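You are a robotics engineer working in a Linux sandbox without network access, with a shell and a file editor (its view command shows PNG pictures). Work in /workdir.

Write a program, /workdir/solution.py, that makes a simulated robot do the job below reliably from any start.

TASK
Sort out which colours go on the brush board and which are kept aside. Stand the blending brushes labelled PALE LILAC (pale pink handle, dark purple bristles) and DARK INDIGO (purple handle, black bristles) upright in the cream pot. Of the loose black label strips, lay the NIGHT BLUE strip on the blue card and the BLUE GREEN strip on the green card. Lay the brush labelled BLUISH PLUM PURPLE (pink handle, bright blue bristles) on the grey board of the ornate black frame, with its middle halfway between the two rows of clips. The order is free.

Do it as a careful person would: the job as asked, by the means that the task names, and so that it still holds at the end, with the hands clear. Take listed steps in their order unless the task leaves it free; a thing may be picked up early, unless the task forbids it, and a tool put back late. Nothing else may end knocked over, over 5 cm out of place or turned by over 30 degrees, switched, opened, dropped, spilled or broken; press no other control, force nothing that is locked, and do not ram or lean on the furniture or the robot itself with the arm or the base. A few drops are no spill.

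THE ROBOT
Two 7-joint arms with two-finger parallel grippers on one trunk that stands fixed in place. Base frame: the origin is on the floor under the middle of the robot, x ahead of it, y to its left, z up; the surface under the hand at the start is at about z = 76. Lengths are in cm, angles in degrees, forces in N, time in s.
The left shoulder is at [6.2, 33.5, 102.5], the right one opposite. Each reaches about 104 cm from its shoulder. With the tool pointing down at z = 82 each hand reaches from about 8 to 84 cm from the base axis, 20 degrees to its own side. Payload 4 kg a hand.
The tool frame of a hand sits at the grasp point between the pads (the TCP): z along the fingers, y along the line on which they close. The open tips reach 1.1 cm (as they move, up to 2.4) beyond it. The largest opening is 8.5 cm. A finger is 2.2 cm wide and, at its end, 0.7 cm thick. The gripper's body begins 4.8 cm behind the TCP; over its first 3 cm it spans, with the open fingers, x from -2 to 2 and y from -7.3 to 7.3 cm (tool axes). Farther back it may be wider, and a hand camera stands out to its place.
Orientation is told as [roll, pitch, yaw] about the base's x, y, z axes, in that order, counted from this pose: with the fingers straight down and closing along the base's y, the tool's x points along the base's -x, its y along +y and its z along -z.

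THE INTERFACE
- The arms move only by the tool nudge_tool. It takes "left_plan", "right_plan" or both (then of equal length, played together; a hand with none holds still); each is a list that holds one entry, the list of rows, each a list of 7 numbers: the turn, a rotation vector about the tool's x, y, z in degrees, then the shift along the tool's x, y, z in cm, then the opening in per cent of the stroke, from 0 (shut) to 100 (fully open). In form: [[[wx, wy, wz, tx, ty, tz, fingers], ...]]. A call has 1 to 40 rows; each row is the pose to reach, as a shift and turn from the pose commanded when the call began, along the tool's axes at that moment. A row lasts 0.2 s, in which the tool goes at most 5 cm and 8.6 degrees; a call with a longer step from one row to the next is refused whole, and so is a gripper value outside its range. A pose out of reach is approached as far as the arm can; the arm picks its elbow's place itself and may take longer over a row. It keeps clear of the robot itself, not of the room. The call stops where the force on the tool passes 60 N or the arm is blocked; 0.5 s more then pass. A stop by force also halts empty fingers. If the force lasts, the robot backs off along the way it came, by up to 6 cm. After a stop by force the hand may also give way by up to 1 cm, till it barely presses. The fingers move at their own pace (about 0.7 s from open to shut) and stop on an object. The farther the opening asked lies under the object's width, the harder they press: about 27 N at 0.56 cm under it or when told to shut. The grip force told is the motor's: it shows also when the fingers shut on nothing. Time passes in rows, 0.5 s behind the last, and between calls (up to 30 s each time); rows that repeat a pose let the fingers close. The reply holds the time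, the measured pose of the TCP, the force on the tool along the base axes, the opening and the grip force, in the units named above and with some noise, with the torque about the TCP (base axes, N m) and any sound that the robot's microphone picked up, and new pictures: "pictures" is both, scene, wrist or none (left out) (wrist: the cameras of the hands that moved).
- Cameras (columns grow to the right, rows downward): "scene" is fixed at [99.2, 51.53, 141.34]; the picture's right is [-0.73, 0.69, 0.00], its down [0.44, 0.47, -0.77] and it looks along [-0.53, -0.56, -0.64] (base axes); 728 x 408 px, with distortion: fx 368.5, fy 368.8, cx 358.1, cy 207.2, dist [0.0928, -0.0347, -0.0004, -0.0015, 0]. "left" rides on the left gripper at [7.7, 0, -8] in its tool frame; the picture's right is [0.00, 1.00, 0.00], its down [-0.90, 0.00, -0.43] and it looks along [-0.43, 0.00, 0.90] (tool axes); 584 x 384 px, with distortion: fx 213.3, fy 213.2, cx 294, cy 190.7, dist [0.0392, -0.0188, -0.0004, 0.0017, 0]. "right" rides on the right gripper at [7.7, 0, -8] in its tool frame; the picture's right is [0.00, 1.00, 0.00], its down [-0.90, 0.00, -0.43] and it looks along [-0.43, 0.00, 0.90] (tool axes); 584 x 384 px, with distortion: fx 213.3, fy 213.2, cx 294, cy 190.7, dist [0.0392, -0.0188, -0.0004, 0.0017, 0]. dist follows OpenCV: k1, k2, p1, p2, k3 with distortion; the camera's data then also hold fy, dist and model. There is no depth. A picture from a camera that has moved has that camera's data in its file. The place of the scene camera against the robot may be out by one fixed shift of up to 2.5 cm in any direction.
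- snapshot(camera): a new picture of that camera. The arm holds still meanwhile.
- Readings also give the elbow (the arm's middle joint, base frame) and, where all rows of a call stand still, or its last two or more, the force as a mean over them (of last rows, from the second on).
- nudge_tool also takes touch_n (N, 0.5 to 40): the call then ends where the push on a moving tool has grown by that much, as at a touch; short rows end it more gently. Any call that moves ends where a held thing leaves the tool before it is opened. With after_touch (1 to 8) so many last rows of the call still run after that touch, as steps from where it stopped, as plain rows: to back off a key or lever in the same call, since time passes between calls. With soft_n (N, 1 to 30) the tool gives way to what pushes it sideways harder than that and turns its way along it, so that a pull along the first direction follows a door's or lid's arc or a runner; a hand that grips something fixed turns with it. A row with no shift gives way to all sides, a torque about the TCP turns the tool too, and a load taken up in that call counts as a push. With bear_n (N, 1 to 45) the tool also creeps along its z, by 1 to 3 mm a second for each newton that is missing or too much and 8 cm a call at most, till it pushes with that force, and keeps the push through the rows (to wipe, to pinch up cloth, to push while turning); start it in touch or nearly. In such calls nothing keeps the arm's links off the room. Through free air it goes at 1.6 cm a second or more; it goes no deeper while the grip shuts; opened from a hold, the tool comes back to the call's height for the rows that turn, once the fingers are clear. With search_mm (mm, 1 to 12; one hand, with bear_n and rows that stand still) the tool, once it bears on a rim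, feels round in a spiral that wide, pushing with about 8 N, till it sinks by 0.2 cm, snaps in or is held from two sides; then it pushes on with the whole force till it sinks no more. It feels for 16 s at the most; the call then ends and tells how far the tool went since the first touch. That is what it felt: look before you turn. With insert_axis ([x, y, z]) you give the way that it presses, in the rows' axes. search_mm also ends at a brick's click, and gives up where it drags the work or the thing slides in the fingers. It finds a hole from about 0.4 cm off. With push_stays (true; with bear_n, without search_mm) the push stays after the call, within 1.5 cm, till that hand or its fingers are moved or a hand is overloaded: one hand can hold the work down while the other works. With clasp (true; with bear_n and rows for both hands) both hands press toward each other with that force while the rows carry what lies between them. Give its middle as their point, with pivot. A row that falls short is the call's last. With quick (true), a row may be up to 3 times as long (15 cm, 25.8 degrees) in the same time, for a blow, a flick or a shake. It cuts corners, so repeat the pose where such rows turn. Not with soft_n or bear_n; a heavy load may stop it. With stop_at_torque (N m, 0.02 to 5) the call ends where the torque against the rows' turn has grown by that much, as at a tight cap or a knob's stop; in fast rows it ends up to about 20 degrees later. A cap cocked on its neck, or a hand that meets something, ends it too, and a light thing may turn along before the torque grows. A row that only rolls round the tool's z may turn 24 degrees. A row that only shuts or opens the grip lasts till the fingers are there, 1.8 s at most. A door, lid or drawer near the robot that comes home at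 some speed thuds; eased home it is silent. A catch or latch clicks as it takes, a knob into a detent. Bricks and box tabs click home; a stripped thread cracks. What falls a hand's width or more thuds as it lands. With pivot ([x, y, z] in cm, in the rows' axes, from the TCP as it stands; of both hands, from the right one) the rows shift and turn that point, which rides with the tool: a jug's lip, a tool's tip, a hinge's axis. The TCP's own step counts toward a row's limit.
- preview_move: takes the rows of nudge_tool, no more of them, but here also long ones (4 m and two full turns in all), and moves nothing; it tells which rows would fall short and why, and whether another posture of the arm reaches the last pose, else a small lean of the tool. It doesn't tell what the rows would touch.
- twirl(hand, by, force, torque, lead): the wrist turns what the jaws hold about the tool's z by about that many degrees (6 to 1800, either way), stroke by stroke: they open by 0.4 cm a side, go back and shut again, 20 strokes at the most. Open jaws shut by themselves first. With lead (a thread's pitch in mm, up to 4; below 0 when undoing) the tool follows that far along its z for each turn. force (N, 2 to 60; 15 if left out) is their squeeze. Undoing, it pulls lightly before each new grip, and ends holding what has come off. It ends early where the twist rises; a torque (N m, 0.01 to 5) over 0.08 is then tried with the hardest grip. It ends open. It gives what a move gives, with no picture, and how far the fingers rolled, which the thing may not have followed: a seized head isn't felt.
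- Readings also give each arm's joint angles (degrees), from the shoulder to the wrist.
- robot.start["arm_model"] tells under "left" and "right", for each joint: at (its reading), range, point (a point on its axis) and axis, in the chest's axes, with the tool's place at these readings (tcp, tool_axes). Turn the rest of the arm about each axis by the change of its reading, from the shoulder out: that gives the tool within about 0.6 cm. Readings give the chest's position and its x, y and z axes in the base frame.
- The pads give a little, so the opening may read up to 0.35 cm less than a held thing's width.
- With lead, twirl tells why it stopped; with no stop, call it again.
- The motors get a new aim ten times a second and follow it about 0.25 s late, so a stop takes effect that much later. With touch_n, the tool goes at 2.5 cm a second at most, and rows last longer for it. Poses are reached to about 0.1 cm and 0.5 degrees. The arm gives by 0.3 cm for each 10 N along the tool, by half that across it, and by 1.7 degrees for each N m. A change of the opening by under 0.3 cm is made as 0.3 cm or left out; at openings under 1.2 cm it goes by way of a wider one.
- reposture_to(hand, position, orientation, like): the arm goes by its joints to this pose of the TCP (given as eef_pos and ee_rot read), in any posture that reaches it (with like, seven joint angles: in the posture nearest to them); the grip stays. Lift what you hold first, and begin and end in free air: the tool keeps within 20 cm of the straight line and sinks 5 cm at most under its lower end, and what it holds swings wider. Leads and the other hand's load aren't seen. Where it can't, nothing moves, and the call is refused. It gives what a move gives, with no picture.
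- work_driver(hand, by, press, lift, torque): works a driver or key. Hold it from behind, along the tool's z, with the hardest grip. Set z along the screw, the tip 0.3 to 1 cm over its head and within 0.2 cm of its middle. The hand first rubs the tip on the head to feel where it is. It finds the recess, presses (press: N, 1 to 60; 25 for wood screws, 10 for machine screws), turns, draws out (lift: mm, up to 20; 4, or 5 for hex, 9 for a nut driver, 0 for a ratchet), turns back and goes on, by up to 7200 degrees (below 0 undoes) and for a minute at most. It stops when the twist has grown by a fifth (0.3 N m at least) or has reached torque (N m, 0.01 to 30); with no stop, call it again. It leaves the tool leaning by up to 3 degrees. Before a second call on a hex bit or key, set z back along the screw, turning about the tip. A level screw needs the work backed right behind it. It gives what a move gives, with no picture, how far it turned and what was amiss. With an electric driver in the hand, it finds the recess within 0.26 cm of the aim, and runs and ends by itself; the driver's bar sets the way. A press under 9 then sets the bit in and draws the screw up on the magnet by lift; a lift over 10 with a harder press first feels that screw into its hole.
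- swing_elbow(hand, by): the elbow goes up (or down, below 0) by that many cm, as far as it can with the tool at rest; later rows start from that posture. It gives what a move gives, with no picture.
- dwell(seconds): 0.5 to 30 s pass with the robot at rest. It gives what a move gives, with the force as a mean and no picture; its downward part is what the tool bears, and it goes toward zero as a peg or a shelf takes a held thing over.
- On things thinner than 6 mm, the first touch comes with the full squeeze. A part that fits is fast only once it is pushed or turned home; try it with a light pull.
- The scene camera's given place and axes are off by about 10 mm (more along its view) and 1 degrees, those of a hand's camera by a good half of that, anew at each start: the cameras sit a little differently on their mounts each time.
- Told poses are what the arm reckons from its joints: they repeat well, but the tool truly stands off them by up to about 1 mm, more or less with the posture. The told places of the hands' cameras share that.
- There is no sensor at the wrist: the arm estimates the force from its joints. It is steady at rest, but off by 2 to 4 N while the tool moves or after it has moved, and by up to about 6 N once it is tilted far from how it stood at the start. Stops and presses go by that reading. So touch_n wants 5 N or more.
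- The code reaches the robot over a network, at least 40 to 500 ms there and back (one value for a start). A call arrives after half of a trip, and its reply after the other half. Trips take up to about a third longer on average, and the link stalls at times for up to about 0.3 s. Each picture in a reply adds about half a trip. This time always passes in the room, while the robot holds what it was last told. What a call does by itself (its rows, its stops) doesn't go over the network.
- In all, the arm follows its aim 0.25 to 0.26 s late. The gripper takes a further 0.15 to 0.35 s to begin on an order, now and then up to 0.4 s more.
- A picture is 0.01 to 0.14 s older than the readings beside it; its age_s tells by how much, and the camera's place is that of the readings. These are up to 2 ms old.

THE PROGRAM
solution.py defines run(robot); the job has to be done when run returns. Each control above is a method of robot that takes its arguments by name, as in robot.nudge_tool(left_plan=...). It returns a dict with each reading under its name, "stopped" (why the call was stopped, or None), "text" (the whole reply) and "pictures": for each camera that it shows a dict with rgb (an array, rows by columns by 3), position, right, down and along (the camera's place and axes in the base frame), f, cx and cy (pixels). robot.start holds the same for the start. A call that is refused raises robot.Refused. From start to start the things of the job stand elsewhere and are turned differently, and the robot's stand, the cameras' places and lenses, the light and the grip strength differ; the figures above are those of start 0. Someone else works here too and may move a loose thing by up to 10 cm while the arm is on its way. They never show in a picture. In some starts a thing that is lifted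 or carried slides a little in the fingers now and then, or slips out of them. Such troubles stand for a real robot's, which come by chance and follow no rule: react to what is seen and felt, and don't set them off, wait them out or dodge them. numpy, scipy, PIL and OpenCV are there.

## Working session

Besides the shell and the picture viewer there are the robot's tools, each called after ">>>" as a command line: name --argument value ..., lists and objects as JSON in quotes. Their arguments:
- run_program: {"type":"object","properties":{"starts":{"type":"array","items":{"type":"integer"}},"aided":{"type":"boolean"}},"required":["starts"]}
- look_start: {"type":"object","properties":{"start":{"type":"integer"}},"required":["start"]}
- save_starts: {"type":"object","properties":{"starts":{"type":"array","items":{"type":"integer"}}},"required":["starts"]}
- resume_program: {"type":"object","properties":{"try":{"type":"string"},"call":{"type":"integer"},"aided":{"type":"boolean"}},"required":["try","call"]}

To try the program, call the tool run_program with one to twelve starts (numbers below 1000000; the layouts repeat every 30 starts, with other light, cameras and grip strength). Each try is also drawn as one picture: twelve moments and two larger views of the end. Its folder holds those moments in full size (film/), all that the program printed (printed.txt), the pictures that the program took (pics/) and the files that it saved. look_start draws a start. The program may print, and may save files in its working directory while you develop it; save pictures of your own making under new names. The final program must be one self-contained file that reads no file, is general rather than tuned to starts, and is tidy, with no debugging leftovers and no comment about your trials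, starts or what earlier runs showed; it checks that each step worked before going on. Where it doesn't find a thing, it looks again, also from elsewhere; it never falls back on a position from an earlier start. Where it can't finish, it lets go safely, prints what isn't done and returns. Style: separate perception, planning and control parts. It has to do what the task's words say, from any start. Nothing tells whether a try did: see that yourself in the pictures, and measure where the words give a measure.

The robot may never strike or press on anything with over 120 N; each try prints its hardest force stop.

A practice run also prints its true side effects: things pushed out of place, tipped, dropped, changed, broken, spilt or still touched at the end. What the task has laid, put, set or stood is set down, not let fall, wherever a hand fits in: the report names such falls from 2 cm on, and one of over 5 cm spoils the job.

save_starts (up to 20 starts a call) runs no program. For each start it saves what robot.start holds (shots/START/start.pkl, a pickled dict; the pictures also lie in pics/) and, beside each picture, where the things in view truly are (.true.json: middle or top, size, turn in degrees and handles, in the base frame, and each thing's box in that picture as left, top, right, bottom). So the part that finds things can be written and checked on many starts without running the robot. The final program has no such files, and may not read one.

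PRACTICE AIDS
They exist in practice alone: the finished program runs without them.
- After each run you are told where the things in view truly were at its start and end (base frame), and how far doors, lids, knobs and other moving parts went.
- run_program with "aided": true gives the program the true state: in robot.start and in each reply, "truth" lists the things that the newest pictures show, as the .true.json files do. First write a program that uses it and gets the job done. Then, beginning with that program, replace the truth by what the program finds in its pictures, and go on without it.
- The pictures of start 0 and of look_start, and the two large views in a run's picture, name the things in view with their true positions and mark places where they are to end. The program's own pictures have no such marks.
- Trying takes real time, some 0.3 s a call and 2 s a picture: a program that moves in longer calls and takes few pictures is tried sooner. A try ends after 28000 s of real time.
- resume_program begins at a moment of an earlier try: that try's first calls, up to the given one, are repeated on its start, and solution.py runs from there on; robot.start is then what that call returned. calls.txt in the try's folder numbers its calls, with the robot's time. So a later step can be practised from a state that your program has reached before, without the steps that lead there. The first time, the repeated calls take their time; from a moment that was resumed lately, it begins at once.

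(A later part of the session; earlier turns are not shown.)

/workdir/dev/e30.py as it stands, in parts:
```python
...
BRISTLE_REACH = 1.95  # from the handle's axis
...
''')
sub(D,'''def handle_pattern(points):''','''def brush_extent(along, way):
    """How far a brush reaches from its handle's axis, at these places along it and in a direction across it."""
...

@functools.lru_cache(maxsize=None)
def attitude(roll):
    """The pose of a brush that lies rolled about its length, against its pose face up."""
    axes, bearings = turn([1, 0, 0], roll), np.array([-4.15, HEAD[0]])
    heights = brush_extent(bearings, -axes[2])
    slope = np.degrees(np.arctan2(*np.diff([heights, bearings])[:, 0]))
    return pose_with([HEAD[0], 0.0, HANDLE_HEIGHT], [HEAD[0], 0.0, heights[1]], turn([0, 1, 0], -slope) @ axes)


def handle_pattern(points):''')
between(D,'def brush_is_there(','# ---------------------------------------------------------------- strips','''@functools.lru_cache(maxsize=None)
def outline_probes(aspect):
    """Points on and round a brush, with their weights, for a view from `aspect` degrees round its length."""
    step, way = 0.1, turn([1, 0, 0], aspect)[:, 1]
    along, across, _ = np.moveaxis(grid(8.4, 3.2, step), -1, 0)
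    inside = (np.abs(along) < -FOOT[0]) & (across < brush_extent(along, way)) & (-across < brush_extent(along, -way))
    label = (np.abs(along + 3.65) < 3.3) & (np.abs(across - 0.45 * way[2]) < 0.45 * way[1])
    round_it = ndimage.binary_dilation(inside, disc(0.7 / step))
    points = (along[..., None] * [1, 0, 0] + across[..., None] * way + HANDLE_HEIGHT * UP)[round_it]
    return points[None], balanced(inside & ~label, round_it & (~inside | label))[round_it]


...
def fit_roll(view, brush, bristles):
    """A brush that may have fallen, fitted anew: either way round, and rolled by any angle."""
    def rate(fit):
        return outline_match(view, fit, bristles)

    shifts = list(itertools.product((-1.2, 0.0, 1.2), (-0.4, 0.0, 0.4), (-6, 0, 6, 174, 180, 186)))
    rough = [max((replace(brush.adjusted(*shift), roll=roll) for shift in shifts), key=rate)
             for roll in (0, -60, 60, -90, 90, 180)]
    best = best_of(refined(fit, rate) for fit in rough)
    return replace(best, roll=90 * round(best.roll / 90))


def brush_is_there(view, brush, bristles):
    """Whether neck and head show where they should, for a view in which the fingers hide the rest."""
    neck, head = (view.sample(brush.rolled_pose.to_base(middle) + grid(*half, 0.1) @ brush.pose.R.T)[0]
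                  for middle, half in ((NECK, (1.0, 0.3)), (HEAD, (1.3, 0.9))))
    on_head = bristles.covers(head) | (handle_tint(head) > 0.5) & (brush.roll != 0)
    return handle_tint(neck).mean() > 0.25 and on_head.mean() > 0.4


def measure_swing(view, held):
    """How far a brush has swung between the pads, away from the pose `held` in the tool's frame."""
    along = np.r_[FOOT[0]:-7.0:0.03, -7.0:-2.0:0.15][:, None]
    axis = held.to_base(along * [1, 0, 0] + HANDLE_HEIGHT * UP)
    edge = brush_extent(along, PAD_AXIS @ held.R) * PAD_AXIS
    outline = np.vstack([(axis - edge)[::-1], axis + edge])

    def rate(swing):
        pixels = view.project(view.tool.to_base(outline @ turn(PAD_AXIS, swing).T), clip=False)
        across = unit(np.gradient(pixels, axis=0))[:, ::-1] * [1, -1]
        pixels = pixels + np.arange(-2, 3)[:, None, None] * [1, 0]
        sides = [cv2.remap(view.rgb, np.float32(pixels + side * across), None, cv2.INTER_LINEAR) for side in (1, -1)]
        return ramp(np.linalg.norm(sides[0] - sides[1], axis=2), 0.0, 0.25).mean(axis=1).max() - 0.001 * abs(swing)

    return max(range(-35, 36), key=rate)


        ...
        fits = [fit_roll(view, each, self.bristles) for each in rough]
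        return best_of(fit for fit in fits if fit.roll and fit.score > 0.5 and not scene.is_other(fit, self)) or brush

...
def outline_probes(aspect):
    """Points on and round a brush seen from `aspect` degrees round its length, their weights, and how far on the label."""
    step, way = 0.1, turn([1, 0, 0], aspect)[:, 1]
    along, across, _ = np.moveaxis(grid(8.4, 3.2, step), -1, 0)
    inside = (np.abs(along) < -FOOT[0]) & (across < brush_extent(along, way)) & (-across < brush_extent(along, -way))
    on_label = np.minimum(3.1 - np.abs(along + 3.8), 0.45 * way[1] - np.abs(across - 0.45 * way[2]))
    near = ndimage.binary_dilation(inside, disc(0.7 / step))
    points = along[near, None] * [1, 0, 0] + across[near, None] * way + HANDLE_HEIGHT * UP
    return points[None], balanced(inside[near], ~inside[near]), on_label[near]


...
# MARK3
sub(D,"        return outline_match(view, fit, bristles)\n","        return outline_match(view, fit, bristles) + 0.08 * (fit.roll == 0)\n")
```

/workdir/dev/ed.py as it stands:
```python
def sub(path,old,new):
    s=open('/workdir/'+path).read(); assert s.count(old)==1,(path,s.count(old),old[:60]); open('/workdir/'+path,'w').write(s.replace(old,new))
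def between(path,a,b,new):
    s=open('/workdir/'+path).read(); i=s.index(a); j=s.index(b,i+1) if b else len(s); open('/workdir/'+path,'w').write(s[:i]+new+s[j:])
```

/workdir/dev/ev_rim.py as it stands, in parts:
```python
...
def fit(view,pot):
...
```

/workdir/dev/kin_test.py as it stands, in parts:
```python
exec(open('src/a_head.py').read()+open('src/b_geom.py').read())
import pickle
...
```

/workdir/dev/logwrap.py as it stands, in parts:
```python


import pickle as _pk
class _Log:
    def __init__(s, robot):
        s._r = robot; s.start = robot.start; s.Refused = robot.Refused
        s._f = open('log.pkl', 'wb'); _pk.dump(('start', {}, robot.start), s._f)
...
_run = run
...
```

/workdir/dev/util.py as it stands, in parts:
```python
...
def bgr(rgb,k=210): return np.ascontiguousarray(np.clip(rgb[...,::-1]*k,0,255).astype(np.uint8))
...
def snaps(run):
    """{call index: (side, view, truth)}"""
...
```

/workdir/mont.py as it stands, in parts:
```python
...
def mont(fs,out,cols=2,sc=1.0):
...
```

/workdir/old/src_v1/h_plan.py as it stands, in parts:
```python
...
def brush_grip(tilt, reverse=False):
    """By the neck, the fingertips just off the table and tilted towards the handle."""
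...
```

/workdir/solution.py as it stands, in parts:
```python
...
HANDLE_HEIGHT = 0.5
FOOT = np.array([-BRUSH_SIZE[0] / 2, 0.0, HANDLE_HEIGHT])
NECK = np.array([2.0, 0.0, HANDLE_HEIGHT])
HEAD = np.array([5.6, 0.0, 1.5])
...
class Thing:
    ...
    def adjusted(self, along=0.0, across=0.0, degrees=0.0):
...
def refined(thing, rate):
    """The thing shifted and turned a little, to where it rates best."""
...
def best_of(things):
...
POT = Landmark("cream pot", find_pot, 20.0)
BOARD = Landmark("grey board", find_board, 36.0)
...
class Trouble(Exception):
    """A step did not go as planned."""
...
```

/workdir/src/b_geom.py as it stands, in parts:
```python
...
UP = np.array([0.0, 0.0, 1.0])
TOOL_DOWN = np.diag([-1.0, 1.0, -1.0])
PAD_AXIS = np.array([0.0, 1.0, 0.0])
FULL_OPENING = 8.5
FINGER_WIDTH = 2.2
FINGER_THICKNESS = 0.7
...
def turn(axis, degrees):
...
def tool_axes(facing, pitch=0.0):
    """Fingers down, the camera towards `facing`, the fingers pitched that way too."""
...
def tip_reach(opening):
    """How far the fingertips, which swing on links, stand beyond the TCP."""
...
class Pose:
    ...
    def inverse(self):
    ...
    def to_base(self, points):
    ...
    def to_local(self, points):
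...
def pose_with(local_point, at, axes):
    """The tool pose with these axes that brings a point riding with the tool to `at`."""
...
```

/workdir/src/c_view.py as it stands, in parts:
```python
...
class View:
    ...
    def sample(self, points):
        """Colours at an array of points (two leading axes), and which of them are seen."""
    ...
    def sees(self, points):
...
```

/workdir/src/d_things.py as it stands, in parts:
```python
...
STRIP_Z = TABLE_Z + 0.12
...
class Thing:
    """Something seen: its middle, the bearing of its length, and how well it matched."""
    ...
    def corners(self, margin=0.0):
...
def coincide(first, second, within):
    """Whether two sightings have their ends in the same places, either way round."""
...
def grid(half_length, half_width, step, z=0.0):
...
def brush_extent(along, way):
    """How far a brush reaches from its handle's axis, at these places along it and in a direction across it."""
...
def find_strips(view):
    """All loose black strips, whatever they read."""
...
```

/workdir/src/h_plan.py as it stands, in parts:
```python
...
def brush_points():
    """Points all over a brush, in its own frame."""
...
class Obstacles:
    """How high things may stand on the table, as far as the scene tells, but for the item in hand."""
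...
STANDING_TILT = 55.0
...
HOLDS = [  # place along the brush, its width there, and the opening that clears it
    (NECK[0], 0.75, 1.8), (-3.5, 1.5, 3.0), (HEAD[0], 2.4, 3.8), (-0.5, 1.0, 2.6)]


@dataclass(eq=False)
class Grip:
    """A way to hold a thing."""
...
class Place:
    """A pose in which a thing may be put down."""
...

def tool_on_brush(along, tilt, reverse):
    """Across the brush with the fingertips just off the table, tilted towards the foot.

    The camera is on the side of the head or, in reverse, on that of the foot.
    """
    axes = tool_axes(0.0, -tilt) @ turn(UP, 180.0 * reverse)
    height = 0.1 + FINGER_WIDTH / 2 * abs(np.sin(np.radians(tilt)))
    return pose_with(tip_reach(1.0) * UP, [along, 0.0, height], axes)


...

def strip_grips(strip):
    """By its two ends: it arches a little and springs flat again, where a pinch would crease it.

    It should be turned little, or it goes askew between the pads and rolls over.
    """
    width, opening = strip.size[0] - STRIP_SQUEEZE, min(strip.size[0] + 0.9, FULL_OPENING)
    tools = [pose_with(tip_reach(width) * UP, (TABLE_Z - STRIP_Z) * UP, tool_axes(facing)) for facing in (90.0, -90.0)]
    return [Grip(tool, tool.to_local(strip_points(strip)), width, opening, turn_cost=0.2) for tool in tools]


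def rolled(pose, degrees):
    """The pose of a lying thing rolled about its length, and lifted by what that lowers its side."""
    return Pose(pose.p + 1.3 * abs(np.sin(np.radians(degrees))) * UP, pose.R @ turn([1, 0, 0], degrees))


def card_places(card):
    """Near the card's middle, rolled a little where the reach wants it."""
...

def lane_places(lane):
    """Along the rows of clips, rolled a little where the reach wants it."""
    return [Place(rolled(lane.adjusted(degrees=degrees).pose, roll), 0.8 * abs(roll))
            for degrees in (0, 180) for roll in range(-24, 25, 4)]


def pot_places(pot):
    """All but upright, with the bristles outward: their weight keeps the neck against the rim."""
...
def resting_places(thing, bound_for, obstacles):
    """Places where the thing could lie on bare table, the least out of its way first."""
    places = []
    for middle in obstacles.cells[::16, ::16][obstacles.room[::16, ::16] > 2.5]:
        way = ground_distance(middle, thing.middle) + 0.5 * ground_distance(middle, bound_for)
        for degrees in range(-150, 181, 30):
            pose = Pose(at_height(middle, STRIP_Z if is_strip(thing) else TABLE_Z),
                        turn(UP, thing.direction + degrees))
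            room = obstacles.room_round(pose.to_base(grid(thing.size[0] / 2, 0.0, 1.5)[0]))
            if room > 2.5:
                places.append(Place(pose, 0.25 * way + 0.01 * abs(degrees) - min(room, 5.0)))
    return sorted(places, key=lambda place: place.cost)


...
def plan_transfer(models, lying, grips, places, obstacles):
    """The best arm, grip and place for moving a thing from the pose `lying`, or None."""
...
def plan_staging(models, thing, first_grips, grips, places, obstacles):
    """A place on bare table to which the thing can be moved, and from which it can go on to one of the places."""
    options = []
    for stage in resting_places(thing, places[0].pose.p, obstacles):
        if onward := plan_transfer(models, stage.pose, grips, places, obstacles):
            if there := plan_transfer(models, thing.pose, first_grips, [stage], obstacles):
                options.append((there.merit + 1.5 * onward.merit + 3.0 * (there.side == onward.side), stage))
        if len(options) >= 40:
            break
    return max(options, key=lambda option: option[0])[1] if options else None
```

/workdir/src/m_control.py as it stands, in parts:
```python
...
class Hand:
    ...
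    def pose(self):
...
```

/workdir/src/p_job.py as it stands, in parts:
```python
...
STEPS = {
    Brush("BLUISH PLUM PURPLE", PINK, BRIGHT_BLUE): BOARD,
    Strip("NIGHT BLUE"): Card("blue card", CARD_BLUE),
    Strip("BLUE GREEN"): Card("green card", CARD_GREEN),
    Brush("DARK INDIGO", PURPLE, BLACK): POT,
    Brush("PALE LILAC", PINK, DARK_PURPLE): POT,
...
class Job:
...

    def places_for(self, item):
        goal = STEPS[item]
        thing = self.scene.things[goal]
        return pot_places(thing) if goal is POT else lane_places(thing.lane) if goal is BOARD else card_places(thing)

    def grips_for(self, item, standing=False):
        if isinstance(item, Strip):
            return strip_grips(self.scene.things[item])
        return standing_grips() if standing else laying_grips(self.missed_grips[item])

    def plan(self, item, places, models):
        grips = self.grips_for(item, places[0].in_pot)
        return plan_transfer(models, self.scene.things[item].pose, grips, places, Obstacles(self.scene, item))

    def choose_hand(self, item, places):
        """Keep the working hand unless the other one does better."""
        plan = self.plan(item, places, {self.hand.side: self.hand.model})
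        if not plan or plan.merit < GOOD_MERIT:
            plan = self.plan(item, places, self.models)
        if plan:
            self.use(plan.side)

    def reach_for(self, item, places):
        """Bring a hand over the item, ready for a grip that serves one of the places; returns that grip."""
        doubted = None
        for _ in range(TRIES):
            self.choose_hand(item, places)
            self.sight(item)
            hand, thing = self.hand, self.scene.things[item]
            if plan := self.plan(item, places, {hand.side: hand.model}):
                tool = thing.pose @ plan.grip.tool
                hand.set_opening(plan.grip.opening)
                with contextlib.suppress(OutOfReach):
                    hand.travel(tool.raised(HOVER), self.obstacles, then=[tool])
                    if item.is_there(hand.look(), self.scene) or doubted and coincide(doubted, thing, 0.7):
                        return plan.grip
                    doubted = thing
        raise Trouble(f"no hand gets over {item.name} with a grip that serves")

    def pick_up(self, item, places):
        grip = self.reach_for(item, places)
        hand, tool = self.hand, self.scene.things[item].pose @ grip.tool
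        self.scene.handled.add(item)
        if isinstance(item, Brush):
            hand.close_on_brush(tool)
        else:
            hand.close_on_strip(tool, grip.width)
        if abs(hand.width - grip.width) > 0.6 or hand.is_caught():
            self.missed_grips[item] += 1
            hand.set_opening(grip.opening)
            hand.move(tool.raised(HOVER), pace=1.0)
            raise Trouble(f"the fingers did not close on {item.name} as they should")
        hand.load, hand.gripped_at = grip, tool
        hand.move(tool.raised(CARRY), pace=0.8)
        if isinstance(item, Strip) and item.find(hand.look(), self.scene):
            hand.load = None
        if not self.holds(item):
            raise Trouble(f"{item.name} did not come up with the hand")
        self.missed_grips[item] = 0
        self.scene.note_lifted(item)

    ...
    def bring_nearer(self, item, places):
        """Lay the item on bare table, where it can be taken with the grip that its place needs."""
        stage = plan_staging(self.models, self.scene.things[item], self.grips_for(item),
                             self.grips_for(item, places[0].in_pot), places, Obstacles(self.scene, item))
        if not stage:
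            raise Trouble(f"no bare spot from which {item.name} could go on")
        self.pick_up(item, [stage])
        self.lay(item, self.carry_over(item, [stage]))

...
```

View /workdir/v/m.png

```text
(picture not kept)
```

View /workdir/v/f.png

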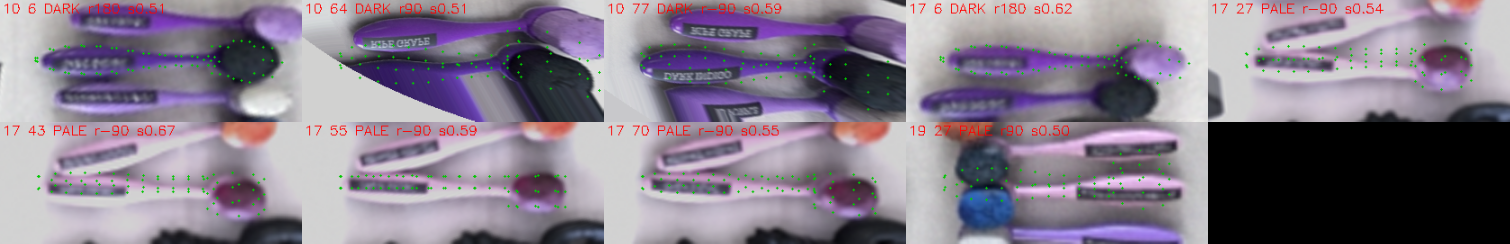

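```bash
cd /workdir; cat dev/lg.py dev/hist.py; python dev/hist.py runs/025_start24 brush 236 345 | cut -c1-220 | head -40
```

```text
import pickle,sys,numpy as np
L=[]
with open(sys.argv[1]+'/log.pkl','rb') as f:
    while True:
        try: L.append(pickle.load(f))
        except Exception: break
a=int(sys.argv[2]) if len(sys.argv)>2 else 0; b=int(sys.argv[3]) if len(sys.argv)>3 else None
for i,(n,kw,r) in list(enumerate(L))[a:b]:
    s=kw.get('hand') or kw.get('camera') or ('left' if 'left_plan' in kw else 'right')
    if 'refused' in r: print(i,n,'REFUSED',r['refused'])
    elif n=='preview_move': print(i,'preview',r['text'][:200])
    elif n=='snapshot': print(i,'snap',s)
    else:
        ex=[l for l in r['text'].split('\n') if not l.startswith(('left_','right_','chest','time')) and 'allow' not in l]
        print(i,n[:5],s[0],r['time'],r[s+'_eef_pos'],np.round(r[s+'_ee_rot']).astype(int),'F',r[s+'_wrist_force'][2],'w',r[s+'_gripper_width'],np.round(r[s+'_joint angles']).astype(int),' '.join(ex)[:170].replace('the force on the tool changed by as much as was asked; the commanded pose now lies on the row\'s line, as far along as the tool got','TOUCH'))
"""Print when each task thing moves in an aided log."""
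import pickle,sys,numpy as np
L=[]
with open(sys.argv[1]+'/log.pkl','rb') as f:
    while True:
        try: L.append(pickle.load(f))
        except Exception: break
kind=sys.argv[2]; a=int(sys.argv[3]) if len(sys.argv)>3 else 0; b=int(sys.argv[4]) if len(sys.argv)>4 else 9999
seen=[]
for i,(n,kw,r) in enumerate(L[:b]):
    if n not in('nudge_tool','start','reposture_to') or 'refused' in r: continue
    s='left' if 'left_plan' in kw or kw.get('hand')=='left' else 'right'
    for t in r.get('truth',[]):
        if kind in t['name'] and 'centre' in t:
            c=np.array(t['centre'])
            if all(np.linalg.norm(c-o)>.25 for o in seen):
                seen.append(c)
                if i>=a: print(i,s[0],r['time'],r[s+'_eef_pos'],r[s+'_gripper_width'],'|',t['centre'],t.get('yaw'),t.get('tilt'),t.get('size'))
254 l 533.0 [49.56, -12.77, 78.99] 0.52 | [48.1, -13.5, 77.6] 47.0 84 [14.9, 2.6, 2.4]
255 l 535.0 [49.54, -12.75, 82.58] 0.52 | [48.1, -13.4, 81.2] 47.0 84 [14.9, 2.6, 2.4]
257 l 539.3 [37.51, -12.14, 82.51] 0.52 | [37.4, -13.8, 81.1] 107.0 84 [14.9, 2.6, 2.4]
258 l 541.7 [37.48, -12.18, 79.06] 0.52 | [37.4, -13.8, 77.7] 107.0 84 [14.9, 2.6, 2.4]
259 l 544.2 [37.47, -12.19, 78.45] 0.52 | [37.4, -13.8, 77.1] 107.0 83 [14.9, 2.6, 2.4]
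273 l 578.1 [35.28, -7.8, 78.44] 2.39 | [37.7, -13.6, 77.1] 111.0 85 [14.9, 2.6, 2.4]
274 l 579.5 [35.3, -7.81, 78.89] 2.39 | [37.7, -13.6, 77.5] 111.0 85 [14.9, 2.6, 2.4]
275 l 581.5 [35.3, -7.76, 82.44] 2.39 | [37.7, -13.6, 81.1] 111.0 85 [14.9, 2.6, 2.4]
277 l 585.9 [43.25, -2.45, 97.98] 2.39 | [42.2, -8.7, 98.8] 70.0 157 [14.9, 2.6, 2.4]
278 l 588.1 [43.18, -2.39, 98.03] 4.63 | [45.6, -12.4, 76.6] -84.0 173 [14.9, 2.6, 2.4]
311 l 661.4 [45.7, -14.17, 78.95] 0.75 | [45.6, -12.4, 77.0] -84.0 173 [14.9, 2.6, 2.4]
312 l 663.5 [45.66, -14.18, 82.51] 0.75 | [45.5, -12.4, 80.5] -84.0 173 [14.9, 2.6, 2.4]
314 l 666.9 [39.12, -15.48, 82.53] 0.75 | [38.1, -14.1, 80.5] -54.0 173 [14.9, 2.6, 2.4]
315 l 669.3 [39.13, -15.51, 79.07] 0.75 | [38.1, -14.1, 77.1] -54.0 173 [14.9, 2.6, 2.4]
316 l 671.6 [39.14, -15.52, 78.57] 0.75 | [38.1, -14.1, 76.6] -54.0 173 [14.9, 2.6, 2.4]
344 r 741.5 [25.72, 26.36, 102.62] 2.55 | [26.2, 28.7, 96.0] -100.0 79 [14.9, 2.6, 2.4]
```

```bash
cd /workdir; grep -q 'MARK4' dev/e30.py || cat >> dev/e30.py <<'E'
# MARK4
sub(D,"0.08 * (fit.roll == 0)","0.12 * (fit.roll == 0)")
between(D,'@functools.lru_cache(maxsize=None)\ndef attitude','def handle_pattern(','''@functools.lru_cache(maxsize=None)
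def attitude(roll):
    """The pose of a brush that lies rolled about its length, against its pose face up."""
    axes = turn(LENGTHWISE, roll)
    handle_z, head_z = brush_extent(np.array([BELLY, HEAD[0]]), -axes[2])
    axes = turn([0, 1, 0], np.degrees(np.arctan2(handle_z - head_z, HEAD[0] - BELLY))) @ axes
    aside = -axes[1, 2] * (BRISTLE_REACH - HANDLE_HEIGHT) / 2
    return pose_with([HEAD[0], 0.0, HANDLE_HEIGHT], [HEAD[0], aside, head_z], axes)


''')
sub(D,"NECK = np.array(","BELLY = -4.15\nNECK = np.array(")
sub('src/b_geom.py',"PAD_AXIS =","LENGTHWISE = np.array([1.0, 0.0, 0.0])\nPAD_AXIS =")
sub(D,"turn([1, 0, 0], aspect)","turn(LENGTHWISE, aspect)")
sub(D,"along[near, None] * [1, 0, 0]","along[near, None] * LENGTHWISE")
sub(D,"along * [1, 0, 0] + HANDLE","along * LENGTHWISE + HANDLE")
sub(D,'''    """Points on and round a brush seen from `aspect` degrees round its length, their weights, and how far on the label."""''',
'''    """For a view from so far round a brush's length: points on and by it, weights, and depths inside the label."""''')
between(D,'    shifts = list(itertools.product((-1.2','def brush_is_there(','''    def placings(roll):
        for along, across, degrees in itertools.product((-1.2, 0.0, 1.2), (-0.4, 0.0, 0.4), (-6, 0, 6, 174, 180, 186)):
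            handle = brush.adjusted(along, across, degrees)
            yield replace(handle.adjusted(across=-attitude(roll).to_base(NECK)[1]), roll=roll)

    best = best_of(refined(max(placings(roll), key=rate), rate) for roll in (0, -60, 60, -90, 90, 180))
    return replace(best, roll=90 * round(best.roll / 90))


''')
sub(S,"fit.score > 0.5 and","fit.score > 0.58 and")
H='src/h_plan.py'
between(H,'def tool_on_brush(','def strip_grips(','''def brush_grip(brush, hold, tilt, reverse, sideways=0.0, **traits):
    """Across the brush with the fingertips just off the table, tilted towards the foot.

    The camera is on the side of the head or, in reverse, on that of the foot.
    """
    (along, width, opening), lying = hold, attitude(brush.roll)
    left, right = (brush_extent(along, side * lying.R[1]) for side in (1, -1))
    across = lying.to_base(NECK)[1] + (left - right) / 2
    axes = turn(LENGTHWISE, sideways) @ tool_axes(0.0, -tilt) @ turn(UP, 180.0 * reverse)
    height = 0.1 + np.abs(axes[2, :2]) @ [FINGER_WIDTH / 2, opening / 2 + FINGER_THICKNESS]
    tool = lying.inverse() @ pose_with(tip_reach(1.0) * UP, [along, across, height], axes)
    return Grip(tool, tool.to_local(brush_points()), width, opening, **traits)


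def laying_grips(brush, misses):
    """By the neck, where the fingers fit in between brushes that lie side by side; after a miss, by another part."""
    along, width, opening = HOLDS[misses % len(HOLDS)]
    tilts = [*itertools.product((0, -7, 7, -14, 14, -21), (False, True)), (-45, False), (30, True), (50, True)]
    return [brush_grip(brush, (along - max(0.1 + 0.025 * tilt, 0.0), width, opening), tilt, reverse, sideways,
                       cost=0.4 * (abs(tilt) + abs(sideways)) + 8.0 * reverse)
            for tilt, reverse in tilts for sideways in ((0, -22, 22) if along == HEAD[0] else (0,))]


def standing_grips(brush):
    """By the head and from beyond it, so that the hand stays outside the pot."""
    return [brush_grip(brush, STANDING_HOLD, STANDING_TILT, reverse=True, needs_room=True)]


''')
sub(H,"(-0.5, 1.0, 2.6)]\n","(-0.5, 1.0, 2.6)]\nSTANDING_HOLD = (HEAD[0] - 0.8, 2.5, 4.0)\n")
sub(H,"pose.R @ turn([1, 0, 0], degrees)","pose.R @ turn(LENGTHWISE, degrees)")
sub(H,"def lane_places(lane):","def lane_places(lane, brush):")
sub(H,"Place(rolled(lane.adjusted(degrees=degrees).pose, roll), 0.8","Place(rolled(lane.adjusted(degrees=degrees).pose, roll) @ attitude(brush.roll), 0.8")
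sub(H,"places.append(Place(pose, 0.25","places.append(Place(pose @ attitude(thing.roll), 0.25")
sub(H,"plan_transfer(models, thing.pose, first_grips","plan_transfer(models, thing.rolled_pose, first_grips")
J='src/p_job.py'
between(J,'    def places_for(','    def choose_hand(','''    def places_for(self, item):
        goal, things = STEPS[item], self.scene.things
        if goal is BOARD:
            return lane_places(things[BOARD].lane, things[item])
        return pot_places(things[POT]) if goal is POT else card_places(things[goal])

    def grips_for(self, item, standing=False):
        thing = self.scene.things[item]
        if isinstance(item, Strip):
            return strip_grips(thing)
        return standing_grips(thing) if standing else laying_grips(thing, self.missed_grips[item])

    def plan(self, item, places, models):
        grips = self.grips_for(item, places[0].in_pot)
        return plan_transfer(models, self.scene.things[item].rolled_pose, grips, places, Obstacles(self.scene, item))

''')
sub(J,"tool = thing.pose @ plan.grip.tool","tool = thing.rolled_pose @ plan.grip.tool")
sub(J,"self.scene.things[item].pose @ grip.tool","self.scene.things[item].rolled_pose @ grip.tool")
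sub(J,'''        raise Trouble(f"no hand gets over''','''        self.missed_grips[item] += 1
        raise Trouble(f"no hand gets over''')
sub(J,'''            raise Trouble(f"no bare spot''','''            self.missed_grips[item] += 1
            raise Trouble(f"no bare spot''')
E
python dev/e30.py; awk 'length>120{print FILENAME": "FNR}' src/*.py; cat src/*.py dev/logwrap.py > solution.py; python -c "
import solution as s, numpy as np
for r in (0,90,-90,180): a=s.attitude(r); print(r,a.to_base([[0,0,1.2],s.NECK,s.FOOT]).round(2).tolist(), a.to_base(s.brush_points())[:,2].min().round(2))
"; sed -n 1,25p dev/mock.py | cut -c1-160; time OMP_NUM_THREADS=1 timeout 500 python dev/mock.py 3 2>&1 | tail -8
```

```text
src/p_job.py: 125
0 [[0.0, 0.0, 1.2], [2.0, 0.0, 0.5], [-7.45, 0.0, 0.5]] 0.1
90 [[0.0, 0.03, 1.1], [2.0, 0.73, 1.17], [-7.44, 0.73, 0.83]] 0.0
-90 [[0.0, -0.03, 1.1], [2.0, -0.73, 1.17], [-7.44, -0.73, 0.83]] 0.0
180 [[0.16, 0.0, 0.43], [2.04, 0.0, 1.42], [-7.31, 0.0, 0.03]] -0.37
"""Kinematic stand-in for the robot with a crude renderer: checks the job's logic offline."""
exec(open('/workdir/dev/util.py').read())
import json
cv2.setNumThreads(1)
def truth_of(n):
    th={}
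    for c in ['scene','left','right']:
        for t in json.load(open(f'/workdir/shots/{n}/pics/000_{c}.true.json'))['things']: th[(t['name'],tuple(t.get('centre',t.get('top'))))]=t
    return list(th.values())
class Mock:
    class Refused(Exception): pass
    def __init__(s,n):
        s.start=pickle.load(open(f'/workdir/shots/{n}/start.pkl','rb')); s.rd=dict(s.start); s.t=0; s.notes=[]; s.snaps=0
        s.m={k:ArmModel(s.start,k) for k in('left','right')}
        for m in s.m.values(): m.limits=m.limits+[-2.9,2.9]; m.STRETCH_RESERVE=.05; m.limits[5,0]=-5
        s.P={k:Hand(s,s.rd,k).pose for k in s.m}; s.held=None
        T=truth_of(n); g=lambda n:[t for t in T if t['name']==n]
        off=np.array([t for t in g('blending brush') if t['yaw']==9][0]['centre'])-[62.5,-2.9,77.2]
        cards=sorted(g('blank card'),key=lambda t:t['centre'][1])
        B=lambda x,y,a:Thing(np.array([x,y,76.])+off,a,BRUSH_SIZE,1); S=lambda x,y,a,L:Thing(np.array([x,y,STRIP_Z])+off,a,(L,.9),1)
        s.W={'PALE LILAC':B(62.5,-2.9,9),'DARK INDIGO':B(62.2,-17.9,4),'BLUISH PLUM PURPLE':B(62.6,-12.3,1),'b1':B(63.7,-6,-5),'b2':B(62.8,-9.4,-1),'b3':B(62.9,
          'NIGHT BLUE':S(65.8,-33.6,-106,6.55),'BLUE GREEN':S(61.2,-30.6,-63,7.45),'s1':S(49.2,-28.7,78,7.3),'s2':S(52.4,-30.2,97,7),'s3':S(55.2,-29.1,81,7),'s4
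          'green card':Thing(np.array(cards[0]['centre']),cards[0]['yaw']+90,(14.8,10.5)),'blue card':Thing(np.array(cards[1]['centre']),cards[1]['yaw']+90,(14.
          'cream pot':Thing(at_height(g('brush pot')[0]['centre'],86),0,(8.9,8.9)),
          'grey board':Board(np.array([75,19,77.5])+off,0,(31,25),1,Thing(np.array([78,19,76.9])+off,90,(25,15))),

Traceback (most recent call last):
  File "/workdir/dev/mock.py", line 99, in <module>
    for r in Pool(2).imap(one,map(int,sys.argv[1:])): print(r,flush=True)
             ~~~~~~~~~~~~^^^^^^^^^^^^^^^^^^^^^^^^^^^
AttributeError: 'NoneType' object has no attribute 'adjusted'
real	0m5.377s
user	0m5.113s
sys	0m0.226s
```

```bash
cd /workdir; OMP_NUM_THREADS=1 timeout 500 python dev/mock.py 3 2>&1 | grep -A1 'File "/workdir' | head -30; grep -n 'lane\|\.find' dev/mock.py | cut -c1-200
```

```text
  File "/workdir/dev/mock.py", line 95, in one
    run(R); del print
--
  File "/workdir/src/p_job.py", line 404, in run
    job.work()
--
  File "/workdir/src/p_job.py", line 386, in work
    if item not in self.done and any(self.attempt(item, self.place_and_check) for _ in range(ATTEMPTS)):
--
  File "/workdir/src/p_job.py", line 386, in <genexpr>
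    if item not in self.done and any(self.attempt(item, self.place_and_check) for _ in range(ATTEMPTS)):
--
  File "/workdir/src/p_job.py", line 371, in attempt
    return action(item)
  File "/workdir/src/p_job.py", line 379, in place_and_check
    self.carry_out(item)
--
  File "/workdir/src/p_job.py", line 340, in carry_out
    if goal is POT and self.missed_grips[item] or not self.plan(item, self.places_for(item), self.models):
--
  File "/workdir/src/p_job.py", line 193, in places_for
    return lane_places(things[BOARD].lane, things[item])
  File "/workdir/src/h_plan.py", line 280, in lane_places
    return [Place(rolled(lane.adjusted(degrees=degrees).pose, roll) @ attitude(brush.roll), 0.8 * abs(roll))
--
  File "/workdir/dev/mock.py", line 99, in <module>
    for r in Pool(2).imap(one,map(int,sys.argv[1:])): print(r,flush=True)
81:Landmark.find=lambda s,v,sc:vis(v,s.name)
```

```bash
cd /workdir; sed -i 's/(31,25),1,Thing(/(31,25),1,0,Thing(/' dev/mock.py; grep -q MARK5 dev/e30.py || cat >> dev/e30.py <<'E'
# MARK5
sub(J,'"""Read the strips that turn up at these spots, then all again from other angles, till the wanted one is known."""','"""Read the strips that turn up at these spots, then all again from other angles, till one is that wanted."""')
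E
python dev/e30.py; OMP_NUM_THREADS=1 timeout 500 python dev/mock.py 3 4 2>&1 | tail -4 | cut -c1-300; cat src/*.py dev/logwrap.py > solution.py
```

```text
             ~~~~~~~~~~~~^^^^^^^^^^^^^^^^^^^^^^^^^^^
    raise value
AttributeError: 'Mock' object has no attribute 'dwell'
```

>>> run_program --starts '[47,18]' --aided true

```text
start 47: the program ran to its end; ended at 537 s after 272 calls; force stops 0; side effects: none; picture: runs/027_start47/film.png
truly, at the start (base frame, cm): blending brush middle [62.5, 2.1, 77.2], turned 9.0 degrees; brush pot middle [38.9, 19.5, 81.0], turned 10.0 degrees; blending brush middle [62.2, -12.9, 77.2], turned 4.0 degrees; label strip middle [65.8, -28.6, 76.1], its own corners [[66.3, -25.3, 76.3], [64.5, -31.6, 76.3], [65.3, -31.9, 76.3], [67.1, -25.6, 76.3]], 100% lying open; blank card middle [28.8, 5.3, 76.0], turned -82.0 degrees; label strip middle [61.2, -25.6, 76.1], its own corners [[59.1, -22.5, 76.1], [62.5, -29.2, 76.1], [63.3, -28.7, 76.1], [59.9, -22.1, 76.1]], 100% lying open; blank card middle [36.8, -25.1, 76.0], turned 45.0 degrees; blending brush middle [62.6, -7.3, 77.2], turned 1.0 degrees; board middle top [79.5, 24.0, 76.9], turned -90.0 degrees; label strip middle [49.2, -23.7, 76.0], its own corners [[49.5, -20.0, 76.1], [48.0, -27.2, 76.1], [48.9, -27.4, 76.1], [50.4, -20.2, 76.1]], 100% lying open; label strip middle [52.4, -25.2, 76.1], its own corners [[51.5, -21.8, 76.2], [52.4, -28.7, 76.2], [53.3, -28.6, 76.2], [52.4, -21.7, 76.2]], 100% lying open; label strip middle [55.2, -24.1, 76.1], its own corners [[55.3, -20.6, 76.2], [54.2, -27.5, 76.3], [55.1, -27.6, 76.3], [56.2, -20.7, 76.2]], 100% lying open; label strip middle [51.0, -10.0, 76.0], its own corners [[49.7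, -6.5, 76.1], [51.5, -13.8, 76.1], [52.3, -13.5, 76.1], [50.5, -6.3, 76.1]], 100% lying open; loose clip tongue middle [55.7, -36.7, 77.1], turned to -0.0 degrees (shut 0.0, open 28.0); loose clip tongue middle [53.0, -39.8, 77.1], turned to -0.0 degrees (shut 0.0, open 28.0); adhesive clip middle [55.7, -36.8, 76.5], turned -78.0 degrees
truly, at the end (base frame, cm): blending brush middle [37.0, 18.0, 82.7], turned -139.0 degrees; brush pot middle [38.9, 19.5, 81.0], turned 10.0 degrees; blending brush middle [41.2, 16.0, 84.0], turned -63.0 degrees; label strip middle [28.7, 5.4, 76.2], its own corners [[27.8, 8.5, 76.3], [28.8, 2.0, 76.3], [29.6, 2.2, 76.3], [28.6, 8.7, 76.3]], 100% lying open; blank card middle [28.8, 5.3, 76.0], turned -82.0 degrees; label strip middle [36.6, -25.1, 76.1], its own corners [[33.6, -22.8, 76.2], [39.0, -28.0, 76.2], [39.6, -27.4, 76.2], [34.3, -22.1, 76.2]], 100% lying open; blank card middle [36.8, -25.1, 76.0], turned 45.0 degrees; blending brush middle [78.2, 24.1, 78.1], turned 89.0 degrees; board middle top [79.5, 24.0, 76.9], turned -90.0 degrees; blank card middle [60.0, 71.5, 76.0], turned -86.0 degrees
truly, parts that move: loose clip tongue turns from 0 (shut) to 28 (open) degrees: -0 at the start, -0 to -0 on the way, -0 at the end; loose clip tongue turns from 0 (shut) to 28 (open) degrees: -0 at the start, -0 to -0 on the way, -0 at the end; fifth lower clip tongue turns from 0 (shut) to 28 (open) degrees: -0 at the start, -0 to -0 on the way, -0 at the end; sixth lower clip tongue turns from 0 (shut) to 28 (open) degrees: -0 at the start, -0 to -0 on the way, -0 at the end; third lower clip tongue turns from 0 (shut) to 28 (open) degrees: -0 at the start, -0 to -0 on the way, -0 at the end; fourth lower clip tongue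 turns from 0 (shut) to 28 (open) degrees: -0 at the start, -0 to -0 on the way, -0 at the end; second lower clip tongue turns from 0 (shut) to 28 (open) degrees: -0 at the start, -0 to -0 on the way, -0 at the end; first upper clip tongue turns from 0 (shut) to 28 (open) degrees: -0 at the start, -0 to -0 on the way, -0 at the end
done: BLUISH PLUM PURPLE to the grey board
done: NIGHT BLUE to the blue card
done: BLUE GREEN to the green card
done: DARK INDIGO to the cream pot
done: PALE LILAC to the cream pot

start 18: the program ran to its end; ended at 573 s after 299 calls; force stops 0; side effects: none; picture: runs/027_start18/film.png
truly, at the start (base frame, cm): blending brush middle [62.5, -2.9, 77.2], turned 9.0 degrees; brush pot middle [29.5, 4.8, 81.0], turned -163.0 degrees; blending brush middle [62.2, -17.9, 77.2], turned 4.0 degrees; label strip middle [65.8, -33.6, 76.1], its own corners [[66.3, -30.3, 76.3], [64.5, -36.6, 76.3], [65.3, -36.9, 76.3], [67.1, -30.6, 76.3]], 100% lying open; blank card middle [32.4, -8.6, 76.0], turned -93.0 degrees; label strip middle [61.2, -30.6, 76.1], its own corners [[59.1, -27.5, 76.1], [62.5, -34.2, 76.1], [63.3, -33.7, 76.1], [59.9, -27.1, 76.1]], 100% lying open; blank card middle [31.3, -37.2, 76.0], turned 41.0 degrees; blending brush middle [62.6, -12.3, 77.2], turned 1.0 degrees; board middle top [79.5, 19.0, 76.9], turned -90.0 degrees; label strip middle [49.2, -28.7, 76.0], its own corners [[49.5, -25.0, 76.1], [48.0, -32.2, 76.1], [48.9, -32.4, 76.1], [50.4, -25.2, 76.1]], 100% lying open; label strip middle [52.4, -30.2, 76.1], its own corners [[51.5, -26.8, 76.2], [52.4, -33.7, 76.2], [53.3, -33.6, 76.2], [52.4, -26.7, 76.2]], 100% lying open; label strip middle [51.0, -15.0, 76.0], its own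 corners [[49.7, -11.5, 76.1], [51.5, -18.8, 76.1], [52.3, -18.5, 76.1], [50.5, -11.3, 76.1]], 100% lying open; label strip middle [55.2, -29.1, 76.1], its own corners [[55.3, -25.6, 76.2], [54.2, -32.5, 76.3], [55.1, -32.6, 76.3], [56.2, -25.7, 76.2]], 100% lying open; loose clip tongue middle [55.7, -41.7, 77.1], turned to -0.0 degrees (shut 0.0, open 28.0); loose clip tongue middle [53.0, -44.8, 77.1], turned to -0.0 degrees (shut 0.0, open 28.0); adhesive clip middle [55.7, -41.8, 76.5], turned -78.0 degrees
truly, at the end (base frame, cm): blending brush middle [31.7, 8.4, 84.0], turned 70.0 degrees; brush pot middle [29.5, 4.8, 81.0], turned -163.0 degrees; blending brush middle [31.1, 0.9, 84.0], turned -64.0 degrees; label strip middle [32.3, -8.6, 76.1], its own corners [[32.1, -5.3, 76.3], [31.7, -11.8, 76.3], [32.6, -11.9, 76.3], [32.9, -5.3, 76.3]], 100% lying open; blank card middle [32.4, -8.6, 76.0], turned -93.0 degrees; label strip middle [31.3, -44.4, 76.1], its own corners [[28.5, -41.8, 76.2], [33.4, -47.5, 76.2], [34.1, -47.0, 76.2], [29.2, -41.2, 76.2]], 100% lying open; blank card middle [31.2, -44.3, 76.0], turned 40.0 degrees; blending brush middle [77.6, 18.8, 78.1], turned -90.0 degrees; board middle top [79.5, 19.0, 76.9], turned -90.0 degrees
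truly, parts that move: loose clip tongue turns from 0 (shut) to 28 (open) degrees: -0 at the start, -0 to -0 on the way, -0 at the end; loose clip tongue turns from 0 (shut) to 28 (open) degrees: -0 at the start, -0 to -0 on the way, -0 at the end; loose clip tongue turns from 0 (shut) to 28 (open) degrees: -0 at the start, -0 to -0 on the way, -0 at the end; loose clip tongue turns from 0 (shut) to 28 (open) degrees: -0 at the start, -0 to -0 on the way, -0 at the end; second lower clip tongue turns from 0 (shut) to 28 (open) degrees: -0 at the start, -0 to -0 on the way, -0 at the end; third lower clip tongue turns from 0 (shut) to 28 (open) degrees: -0 at the start, -0 to -0 on the way, -0 at the end; first lower clip tongue turns from 0 (shut) to 28 (open) degrees: -0 at the start, -0 to -0 on the way, -0 at the end; fourth lower clip tongue turns from 0 (shut) to 28 (open) degrees: -0 at the start, -0 to -0 on the way, -0 at the end
BLUE GREEN: the fingers did not close on BLUE GREEN as they should
done: BLUISH PLUM PURPLE to the grey board
done: NIGHT BLUE to the blue card
done: BLUE GREEN to the green card
done: DARK INDIGO to the cream pot
done: PALE LILAC to the cream pot
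```

```bash
cd /workdir; python dev/hist.py runs/027_start47 brush 185 | cut -c1-130; python dev/lg.py runs/027_start47 222 252 | grep -v preview | cut -c1-150; python dev/lg.py runs/027_start18 | grep -E 'w [67]\.' | cut -c1-150 | sed -n 8,22p
```

```text
185 r 365.6 [41.89, 14.65, 90.52] 2.52 | [41.0, 16.2, 84.0] -59.0 95 [14.9, 2.6, 2.4]
187 r 368.5 [41.87, 14.67, 90.64] 2.61 | [41.2, 16.0, 84.0] -64.0 96 [14.9, 2.6, 2.4]
210 l 415.2 [64.18, 2.41, 79.0] 0.75 | [62.5, 2.1, 77.7] 9.0 0 [14.9, 2.5, 2.4]
211 l 416.9 [64.22, 2.46, 82.56] 0.75 | [62.5, 2.2, 81.3] 9.0 0 [14.9, 2.5, 2.4]
213 l 420.9 [35.46, -8.86, 82.55] 0.75 | [34.0, -9.9, 81.3] 35.0 4 [14.9, 2.5, 2.4]
214 l 423.0 [35.39, -8.81, 79.1] 0.75 | [34.0, -9.9, 77.8] 35.0 4 [14.9, 2.5, 2.4]
215 l 425.2 [35.46, -8.89, 78.46] 0.75 | [34.0, -10.0, 77.2] 35.0 4 [14.9, 2.5, 2.4]
232 l 460.9 [35.86, 17.24, 102.47] 2.49 | [37.3, 18.4, 96.1] -141.0 97 [14.9, 2.5, 2.4]
235 l 467.6 [35.84, 17.03, 91.47] 2.49 | [37.3, 18.2, 85.1] -141.0 97 [14.9, 2.5, 2.4]
236 l 469.4 [34.5, 15.85, 91.49] 2.49 | [35.9, 17.0, 85.1] -141.0 97 [14.9, 2.5, 2.4]
237 l 472.8 [34.52, 15.88, 90.3] 2.49 | [36.0, 17.0, 83.9] -141.0 97 [14.9, 2.5, 2.4]
239 l 475.1 [34.53, 15.88, 90.41] 2.61 | [37.0, 18.0, 82.7] -139.0 122 [14.9, 2.5, 2.4]
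243 l 483.5 [40.03, 25.87, 97.99] 4.0 | [66.6, 47.6, 77.2] -11.0 0 [14.9, 2.3, 2.4]
222 nudge l 439.7 [29.22, -8.2, 87.76] [  0  10 160] F -1.0 w 4.03 [ 73  29  12 104   2  40 -44] 
224 nudge l 446.4 [39.41, -5.93, 83.32] [ 0 55 36] F -0.5 w 4.03 [  4  70 -44  73 -10  71 117] 
225 snap left
226 nudge l 447.8 [39.38, -6.03, 81.19] [ 0 55 36] F -0.3 w 4.03 [  4  72 -43  72  -9  70 118] 
227 nudge l 449.8 [39.36, -6.01, 78.34] [ 0 55 36] F 1.4 w 4.03 [  4  74 -43  72  -8  68 120] 
228 nudge l 451.9 [39.37, -6.01, 78.36] [ 0 55 36] F 1.7 w 2.49 [  4  74 -43  72  -8  68 120] 
229 nudge l 453.0 [39.37, -6.01, 78.87] [ 0 55 36] F -2.4 w 2.49 [  4  74 -43  72  -8  68 119] 
230 nudge l 454.6 [39.41, -5.99, 82.4] [ 0 55 36] F -2.9 w 2.49 [  4  70 -43  73 -10  70 118] 
232 nudge l 460.9 [35.86, 17.24, 102.47] [  0 -39  40] F 0.3 w 2.49 [ 28  12 -40 115  46  77  52] 
233 nudge l 462.0 [35.86, 17.02, 102.51] [  0 -39  40] F 0.7 w 2.49 [ 28  12 -40 115  46  77  52] 
234 snap left
235 nudge l 467.6 [35.84, 17.03, 91.47] [  0 -39  40] F 0.9 w 2.49 [ 35  26 -36 125  58  67  30] 
236 nudge l 469.4 [34.5, 15.85, 91.49] [  0 -39  40] F -2.5 w 2.49 [ 38  26 -37 124  56  69  28] 
237 nudge l 472.8 [34.52, 15.88, 90.3] [  0 -39  40] F 0.9 w 2.49 [ 38  28 -36 125  58  68  26] stopped in row 14 (left hand): TOUCH
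238 nudge l 473.6 [34.52, 15.89, 90.41] [  0 -39  40] F 0.7 w 2.49 [ 38  28 -36 125  58  68  26] 
239 nudge l 475.1 [34.53, 15.88, 90.41] [  0 -40  40] F 0.1 w 2.61 [ 38  28 -36 125  57  68  27] 
240 nudge l 477.1 [34.53, 15.88, 90.41] [  0 -40  40] F 0.1 w 4.0 [ 38  28 -36 125  57  68  27] 
241 nudge l 479.2 [32.09, 13.8, 94.25] [  0 -39  40] F -2.3 w 4.03 [ 41  24 -39 120  50  75  31] 
243 nudge l 483.5 [40.03, 25.87, 97.99] [ 0  0 80] F -0.9 w 4.0 [-12  12 -29 108   7  62  81] 
244 nudge l 486.1 [40.02, 25.87, 97.98] [ 0  0 80] F -0.9 w 8.53 [-12  12 -29 108   7  62  81] 
245 snap left
247 nudge l 489.0 [39.74, 24.71, 96.81] [ 0 10 80] F -0.3 w 8.53 [-19  13 -29 110  -4  59  93] 
248 snap left
250 nudge l 491.6 [39.75, 24.7, 96.82] [ 0 10 80] F -0.2 w 8.53 [-19  13 -29 110  -4  59  93] 
251 snap left
103 nudge r 200.7 [65.85, -33.71, 81.87] [  0   0 -16] F -1.0 w 6.23 [-19  58 -42  68  38  67 141] 
106 nudge r 207.0 [32.43, -8.6, 81.73] [ 0  0 -3] F 0.5 w 6.23 [ 12  36 -44 120  40  40  95] 
108 nudge r 208.4 [32.42, -8.58, 79.27] [ 0  0 -3] F -0.4 w 6.23 [ 14  39 -40 121  44  36  92] 
109 nudge r 210.1 [32.41, -8.61, 77.92] [ 0  0 -3] F 1.2 w 6.23 [ 16  40 -38 121  46  34  90] 
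135 nudge r 249.2 [61.38, -30.61, 77.42] [   0    0 -153] F 7.5 w 7.56 [-2 50 -8 82  8 48 18] stopped in row 10 (right hand): TOUCH
136 nudge r 251.2 [61.42, -30.6, 77.79] [   0    0 -153] F 11.5 w 6.29 [-2 50 -8 82  8 48 18] 
158 nudge r 289.3 [61.38, -30.63, 77.56] [   0    0 -153] F 5.3 w 7.13 [ 0 50 -3 82  3 48 22] 
159 nudge r 290.4 [61.38, -30.72, 77.76] [   0    0 -153] F 1.3 w 7.07 [ 0 50 -3 82  3 48 22] 
160 nudge r 292.1 [61.41, -30.64, 81.61] [   0    0 -153] F 1.1 w 7.07 [ 0 46 -3 81  3 53 22] 
163 nudge r 297.4 [31.3, -44.34, 81.6] [   0    0 -140] F 1.2 w 7.07 [-31  22  -8 135   8  23  56] 
165 nudge r 298.7 [31.25, -44.33, 79.16] [   0    0 -140] F 0.6 w 7.07 [-29  27  -6 137   9  17  55] 
166 nudge r 300.4 [31.32, -44.36, 77.83] [   0    0 -140] F 2.8 w 7.07 [-28  29  -5 137  10  14  54] 
```

```bash
cd /workdir; python dev/lg.py runs/027_start18 122 142 | grep -v preview | cut -c1-150; cat dev/ev_held.py | head -30; python - <<'E'
exec(open('/workdir/dev/util.py').read())
S=snaps('runs/027_start18'); ims=[]
true=Thing(np.array([61.2,-30.6,STRIP_Z]),-63,(7.45,.9))
for i,(s,v,T) in S.items():
    if i<160 and v.sees(true.corners()) and np.linalg.norm(v.camera.p-true.middle)<22:
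        f=[x for x in find_strips(v) if coincide(x,true,1.4)]
        im=bgr(v.sample(true.pose.to_base(grid(5,1.5,.025)))[0]); cv2.putText(im,f'{i} '+' '.join('%.2f'%x.size[0] for x in f),(2,14),0,.5,(0,0,255)); ims.append(im)
mont(ims,'v/m.png',3,1)
E
```

```text
122 nudge r 227.4 [34.87, -47.24, 94.69] [  0  10 -40] F 0.6 w 8.53 [-66  24 -51 107  16  68 149] 
123 nudge r 228.5 [34.94, -47.39, 94.81] [  0  10 -40] F 0.1 w 8.53 [-66  24 -51 107  16  68 149] 
124 snap right
126 nudge r 234.5 [65.44, -34.21, 82.04] [  0  10 -40] F 0.6 w 8.53 [-19  62 -38  57  27  76 128] 
127 nudge r 235.6 [65.44, -34.2, 81.81] [  0  10 -40] F 0.3 w 8.53 [-19  62 -38  57  26  77 128] 
128 snap right
129 nudge r 238.2 [65.44, -34.21, 81.83] [  0  10 -40] F 0.2 w 8.53 [-19  62 -38  57  26  77 128] 
131 nudge r 243.3 [61.23, -30.62, 82.59] [   0    0 -153] F -0.1 w 8.53 [-3 46 -9 80  8 54 19] 
132 snap right
133 nudge r 245.2 [61.22, -30.62, 79.49] [   0    0 -153] F 0.8 w 8.53 [-3 48 -8 82  8 50 19] 
134 nudge r 246.7 [61.27, -30.63, 77.51] [   0    0 -153] F 1.3 w 8.53 [-2 50 -8 82  8 48 18] 
135 nudge r 249.2 [61.38, -30.61, 77.42] [   0    0 -153] F 7.5 w 7.56 [-2 50 -8 82  8 48 18] stopped in row 10 (right hand): TOUCH
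136 nudge r 251.2 [61.42, -30.6, 77.79] [   0    0 -153] F 11.5 w 6.29 [-2 50 -8 82  8 48 18] 
137 nudge r 253.6 [61.42, -30.59, 77.75] [   0    0 -153] F 0.4 w 8.37 [-2 50 -8 82  8 48 18] 
138 nudge r 255.4 [61.21, -30.65, 82.25] [   0    0 -153] F 0.0 w 8.37 [-3 46 -9 81  8 54 19] 
140 nudge r 260.6 [28.87, -48.37, 94.41] [   0   10 -120] F -1.0 w 8.37 [-67   7 -24 122  -9  55 108] 
141 nudge r 261.7 [28.87, -48.47, 94.77] [   0   10 -120] F -0.3 w 8.37 [-67   6 -24 122  -9  55 109] 
exec(open('/workdir/dev/util.py').read())
g=standing_grips()[0]
for run in sys.argv[1:]:
    out=[]
    for i,(s,v,T) in snaps(run).items():
        if not 2.2<v.opening<2.8: continue
        B=[t for t in T if t['name']=='blending brush' and np.linalg.norm(v.tool.to_local(t['centre']))<8]
        if not B: continue
        nom=v.tool@g.tool.inverse(); true=B[0]['tilt']-np.degrees(np.arccos(nom.R[2,2]))
        s=measure_swing(v,g.tool.inverse())
        out.append('%d: true %.0f found %d again %d'%(i,-true,s,measure_swing(v,g.swung(s).tool.inverse())))
    print(run[5:],'; '.join(out))
```

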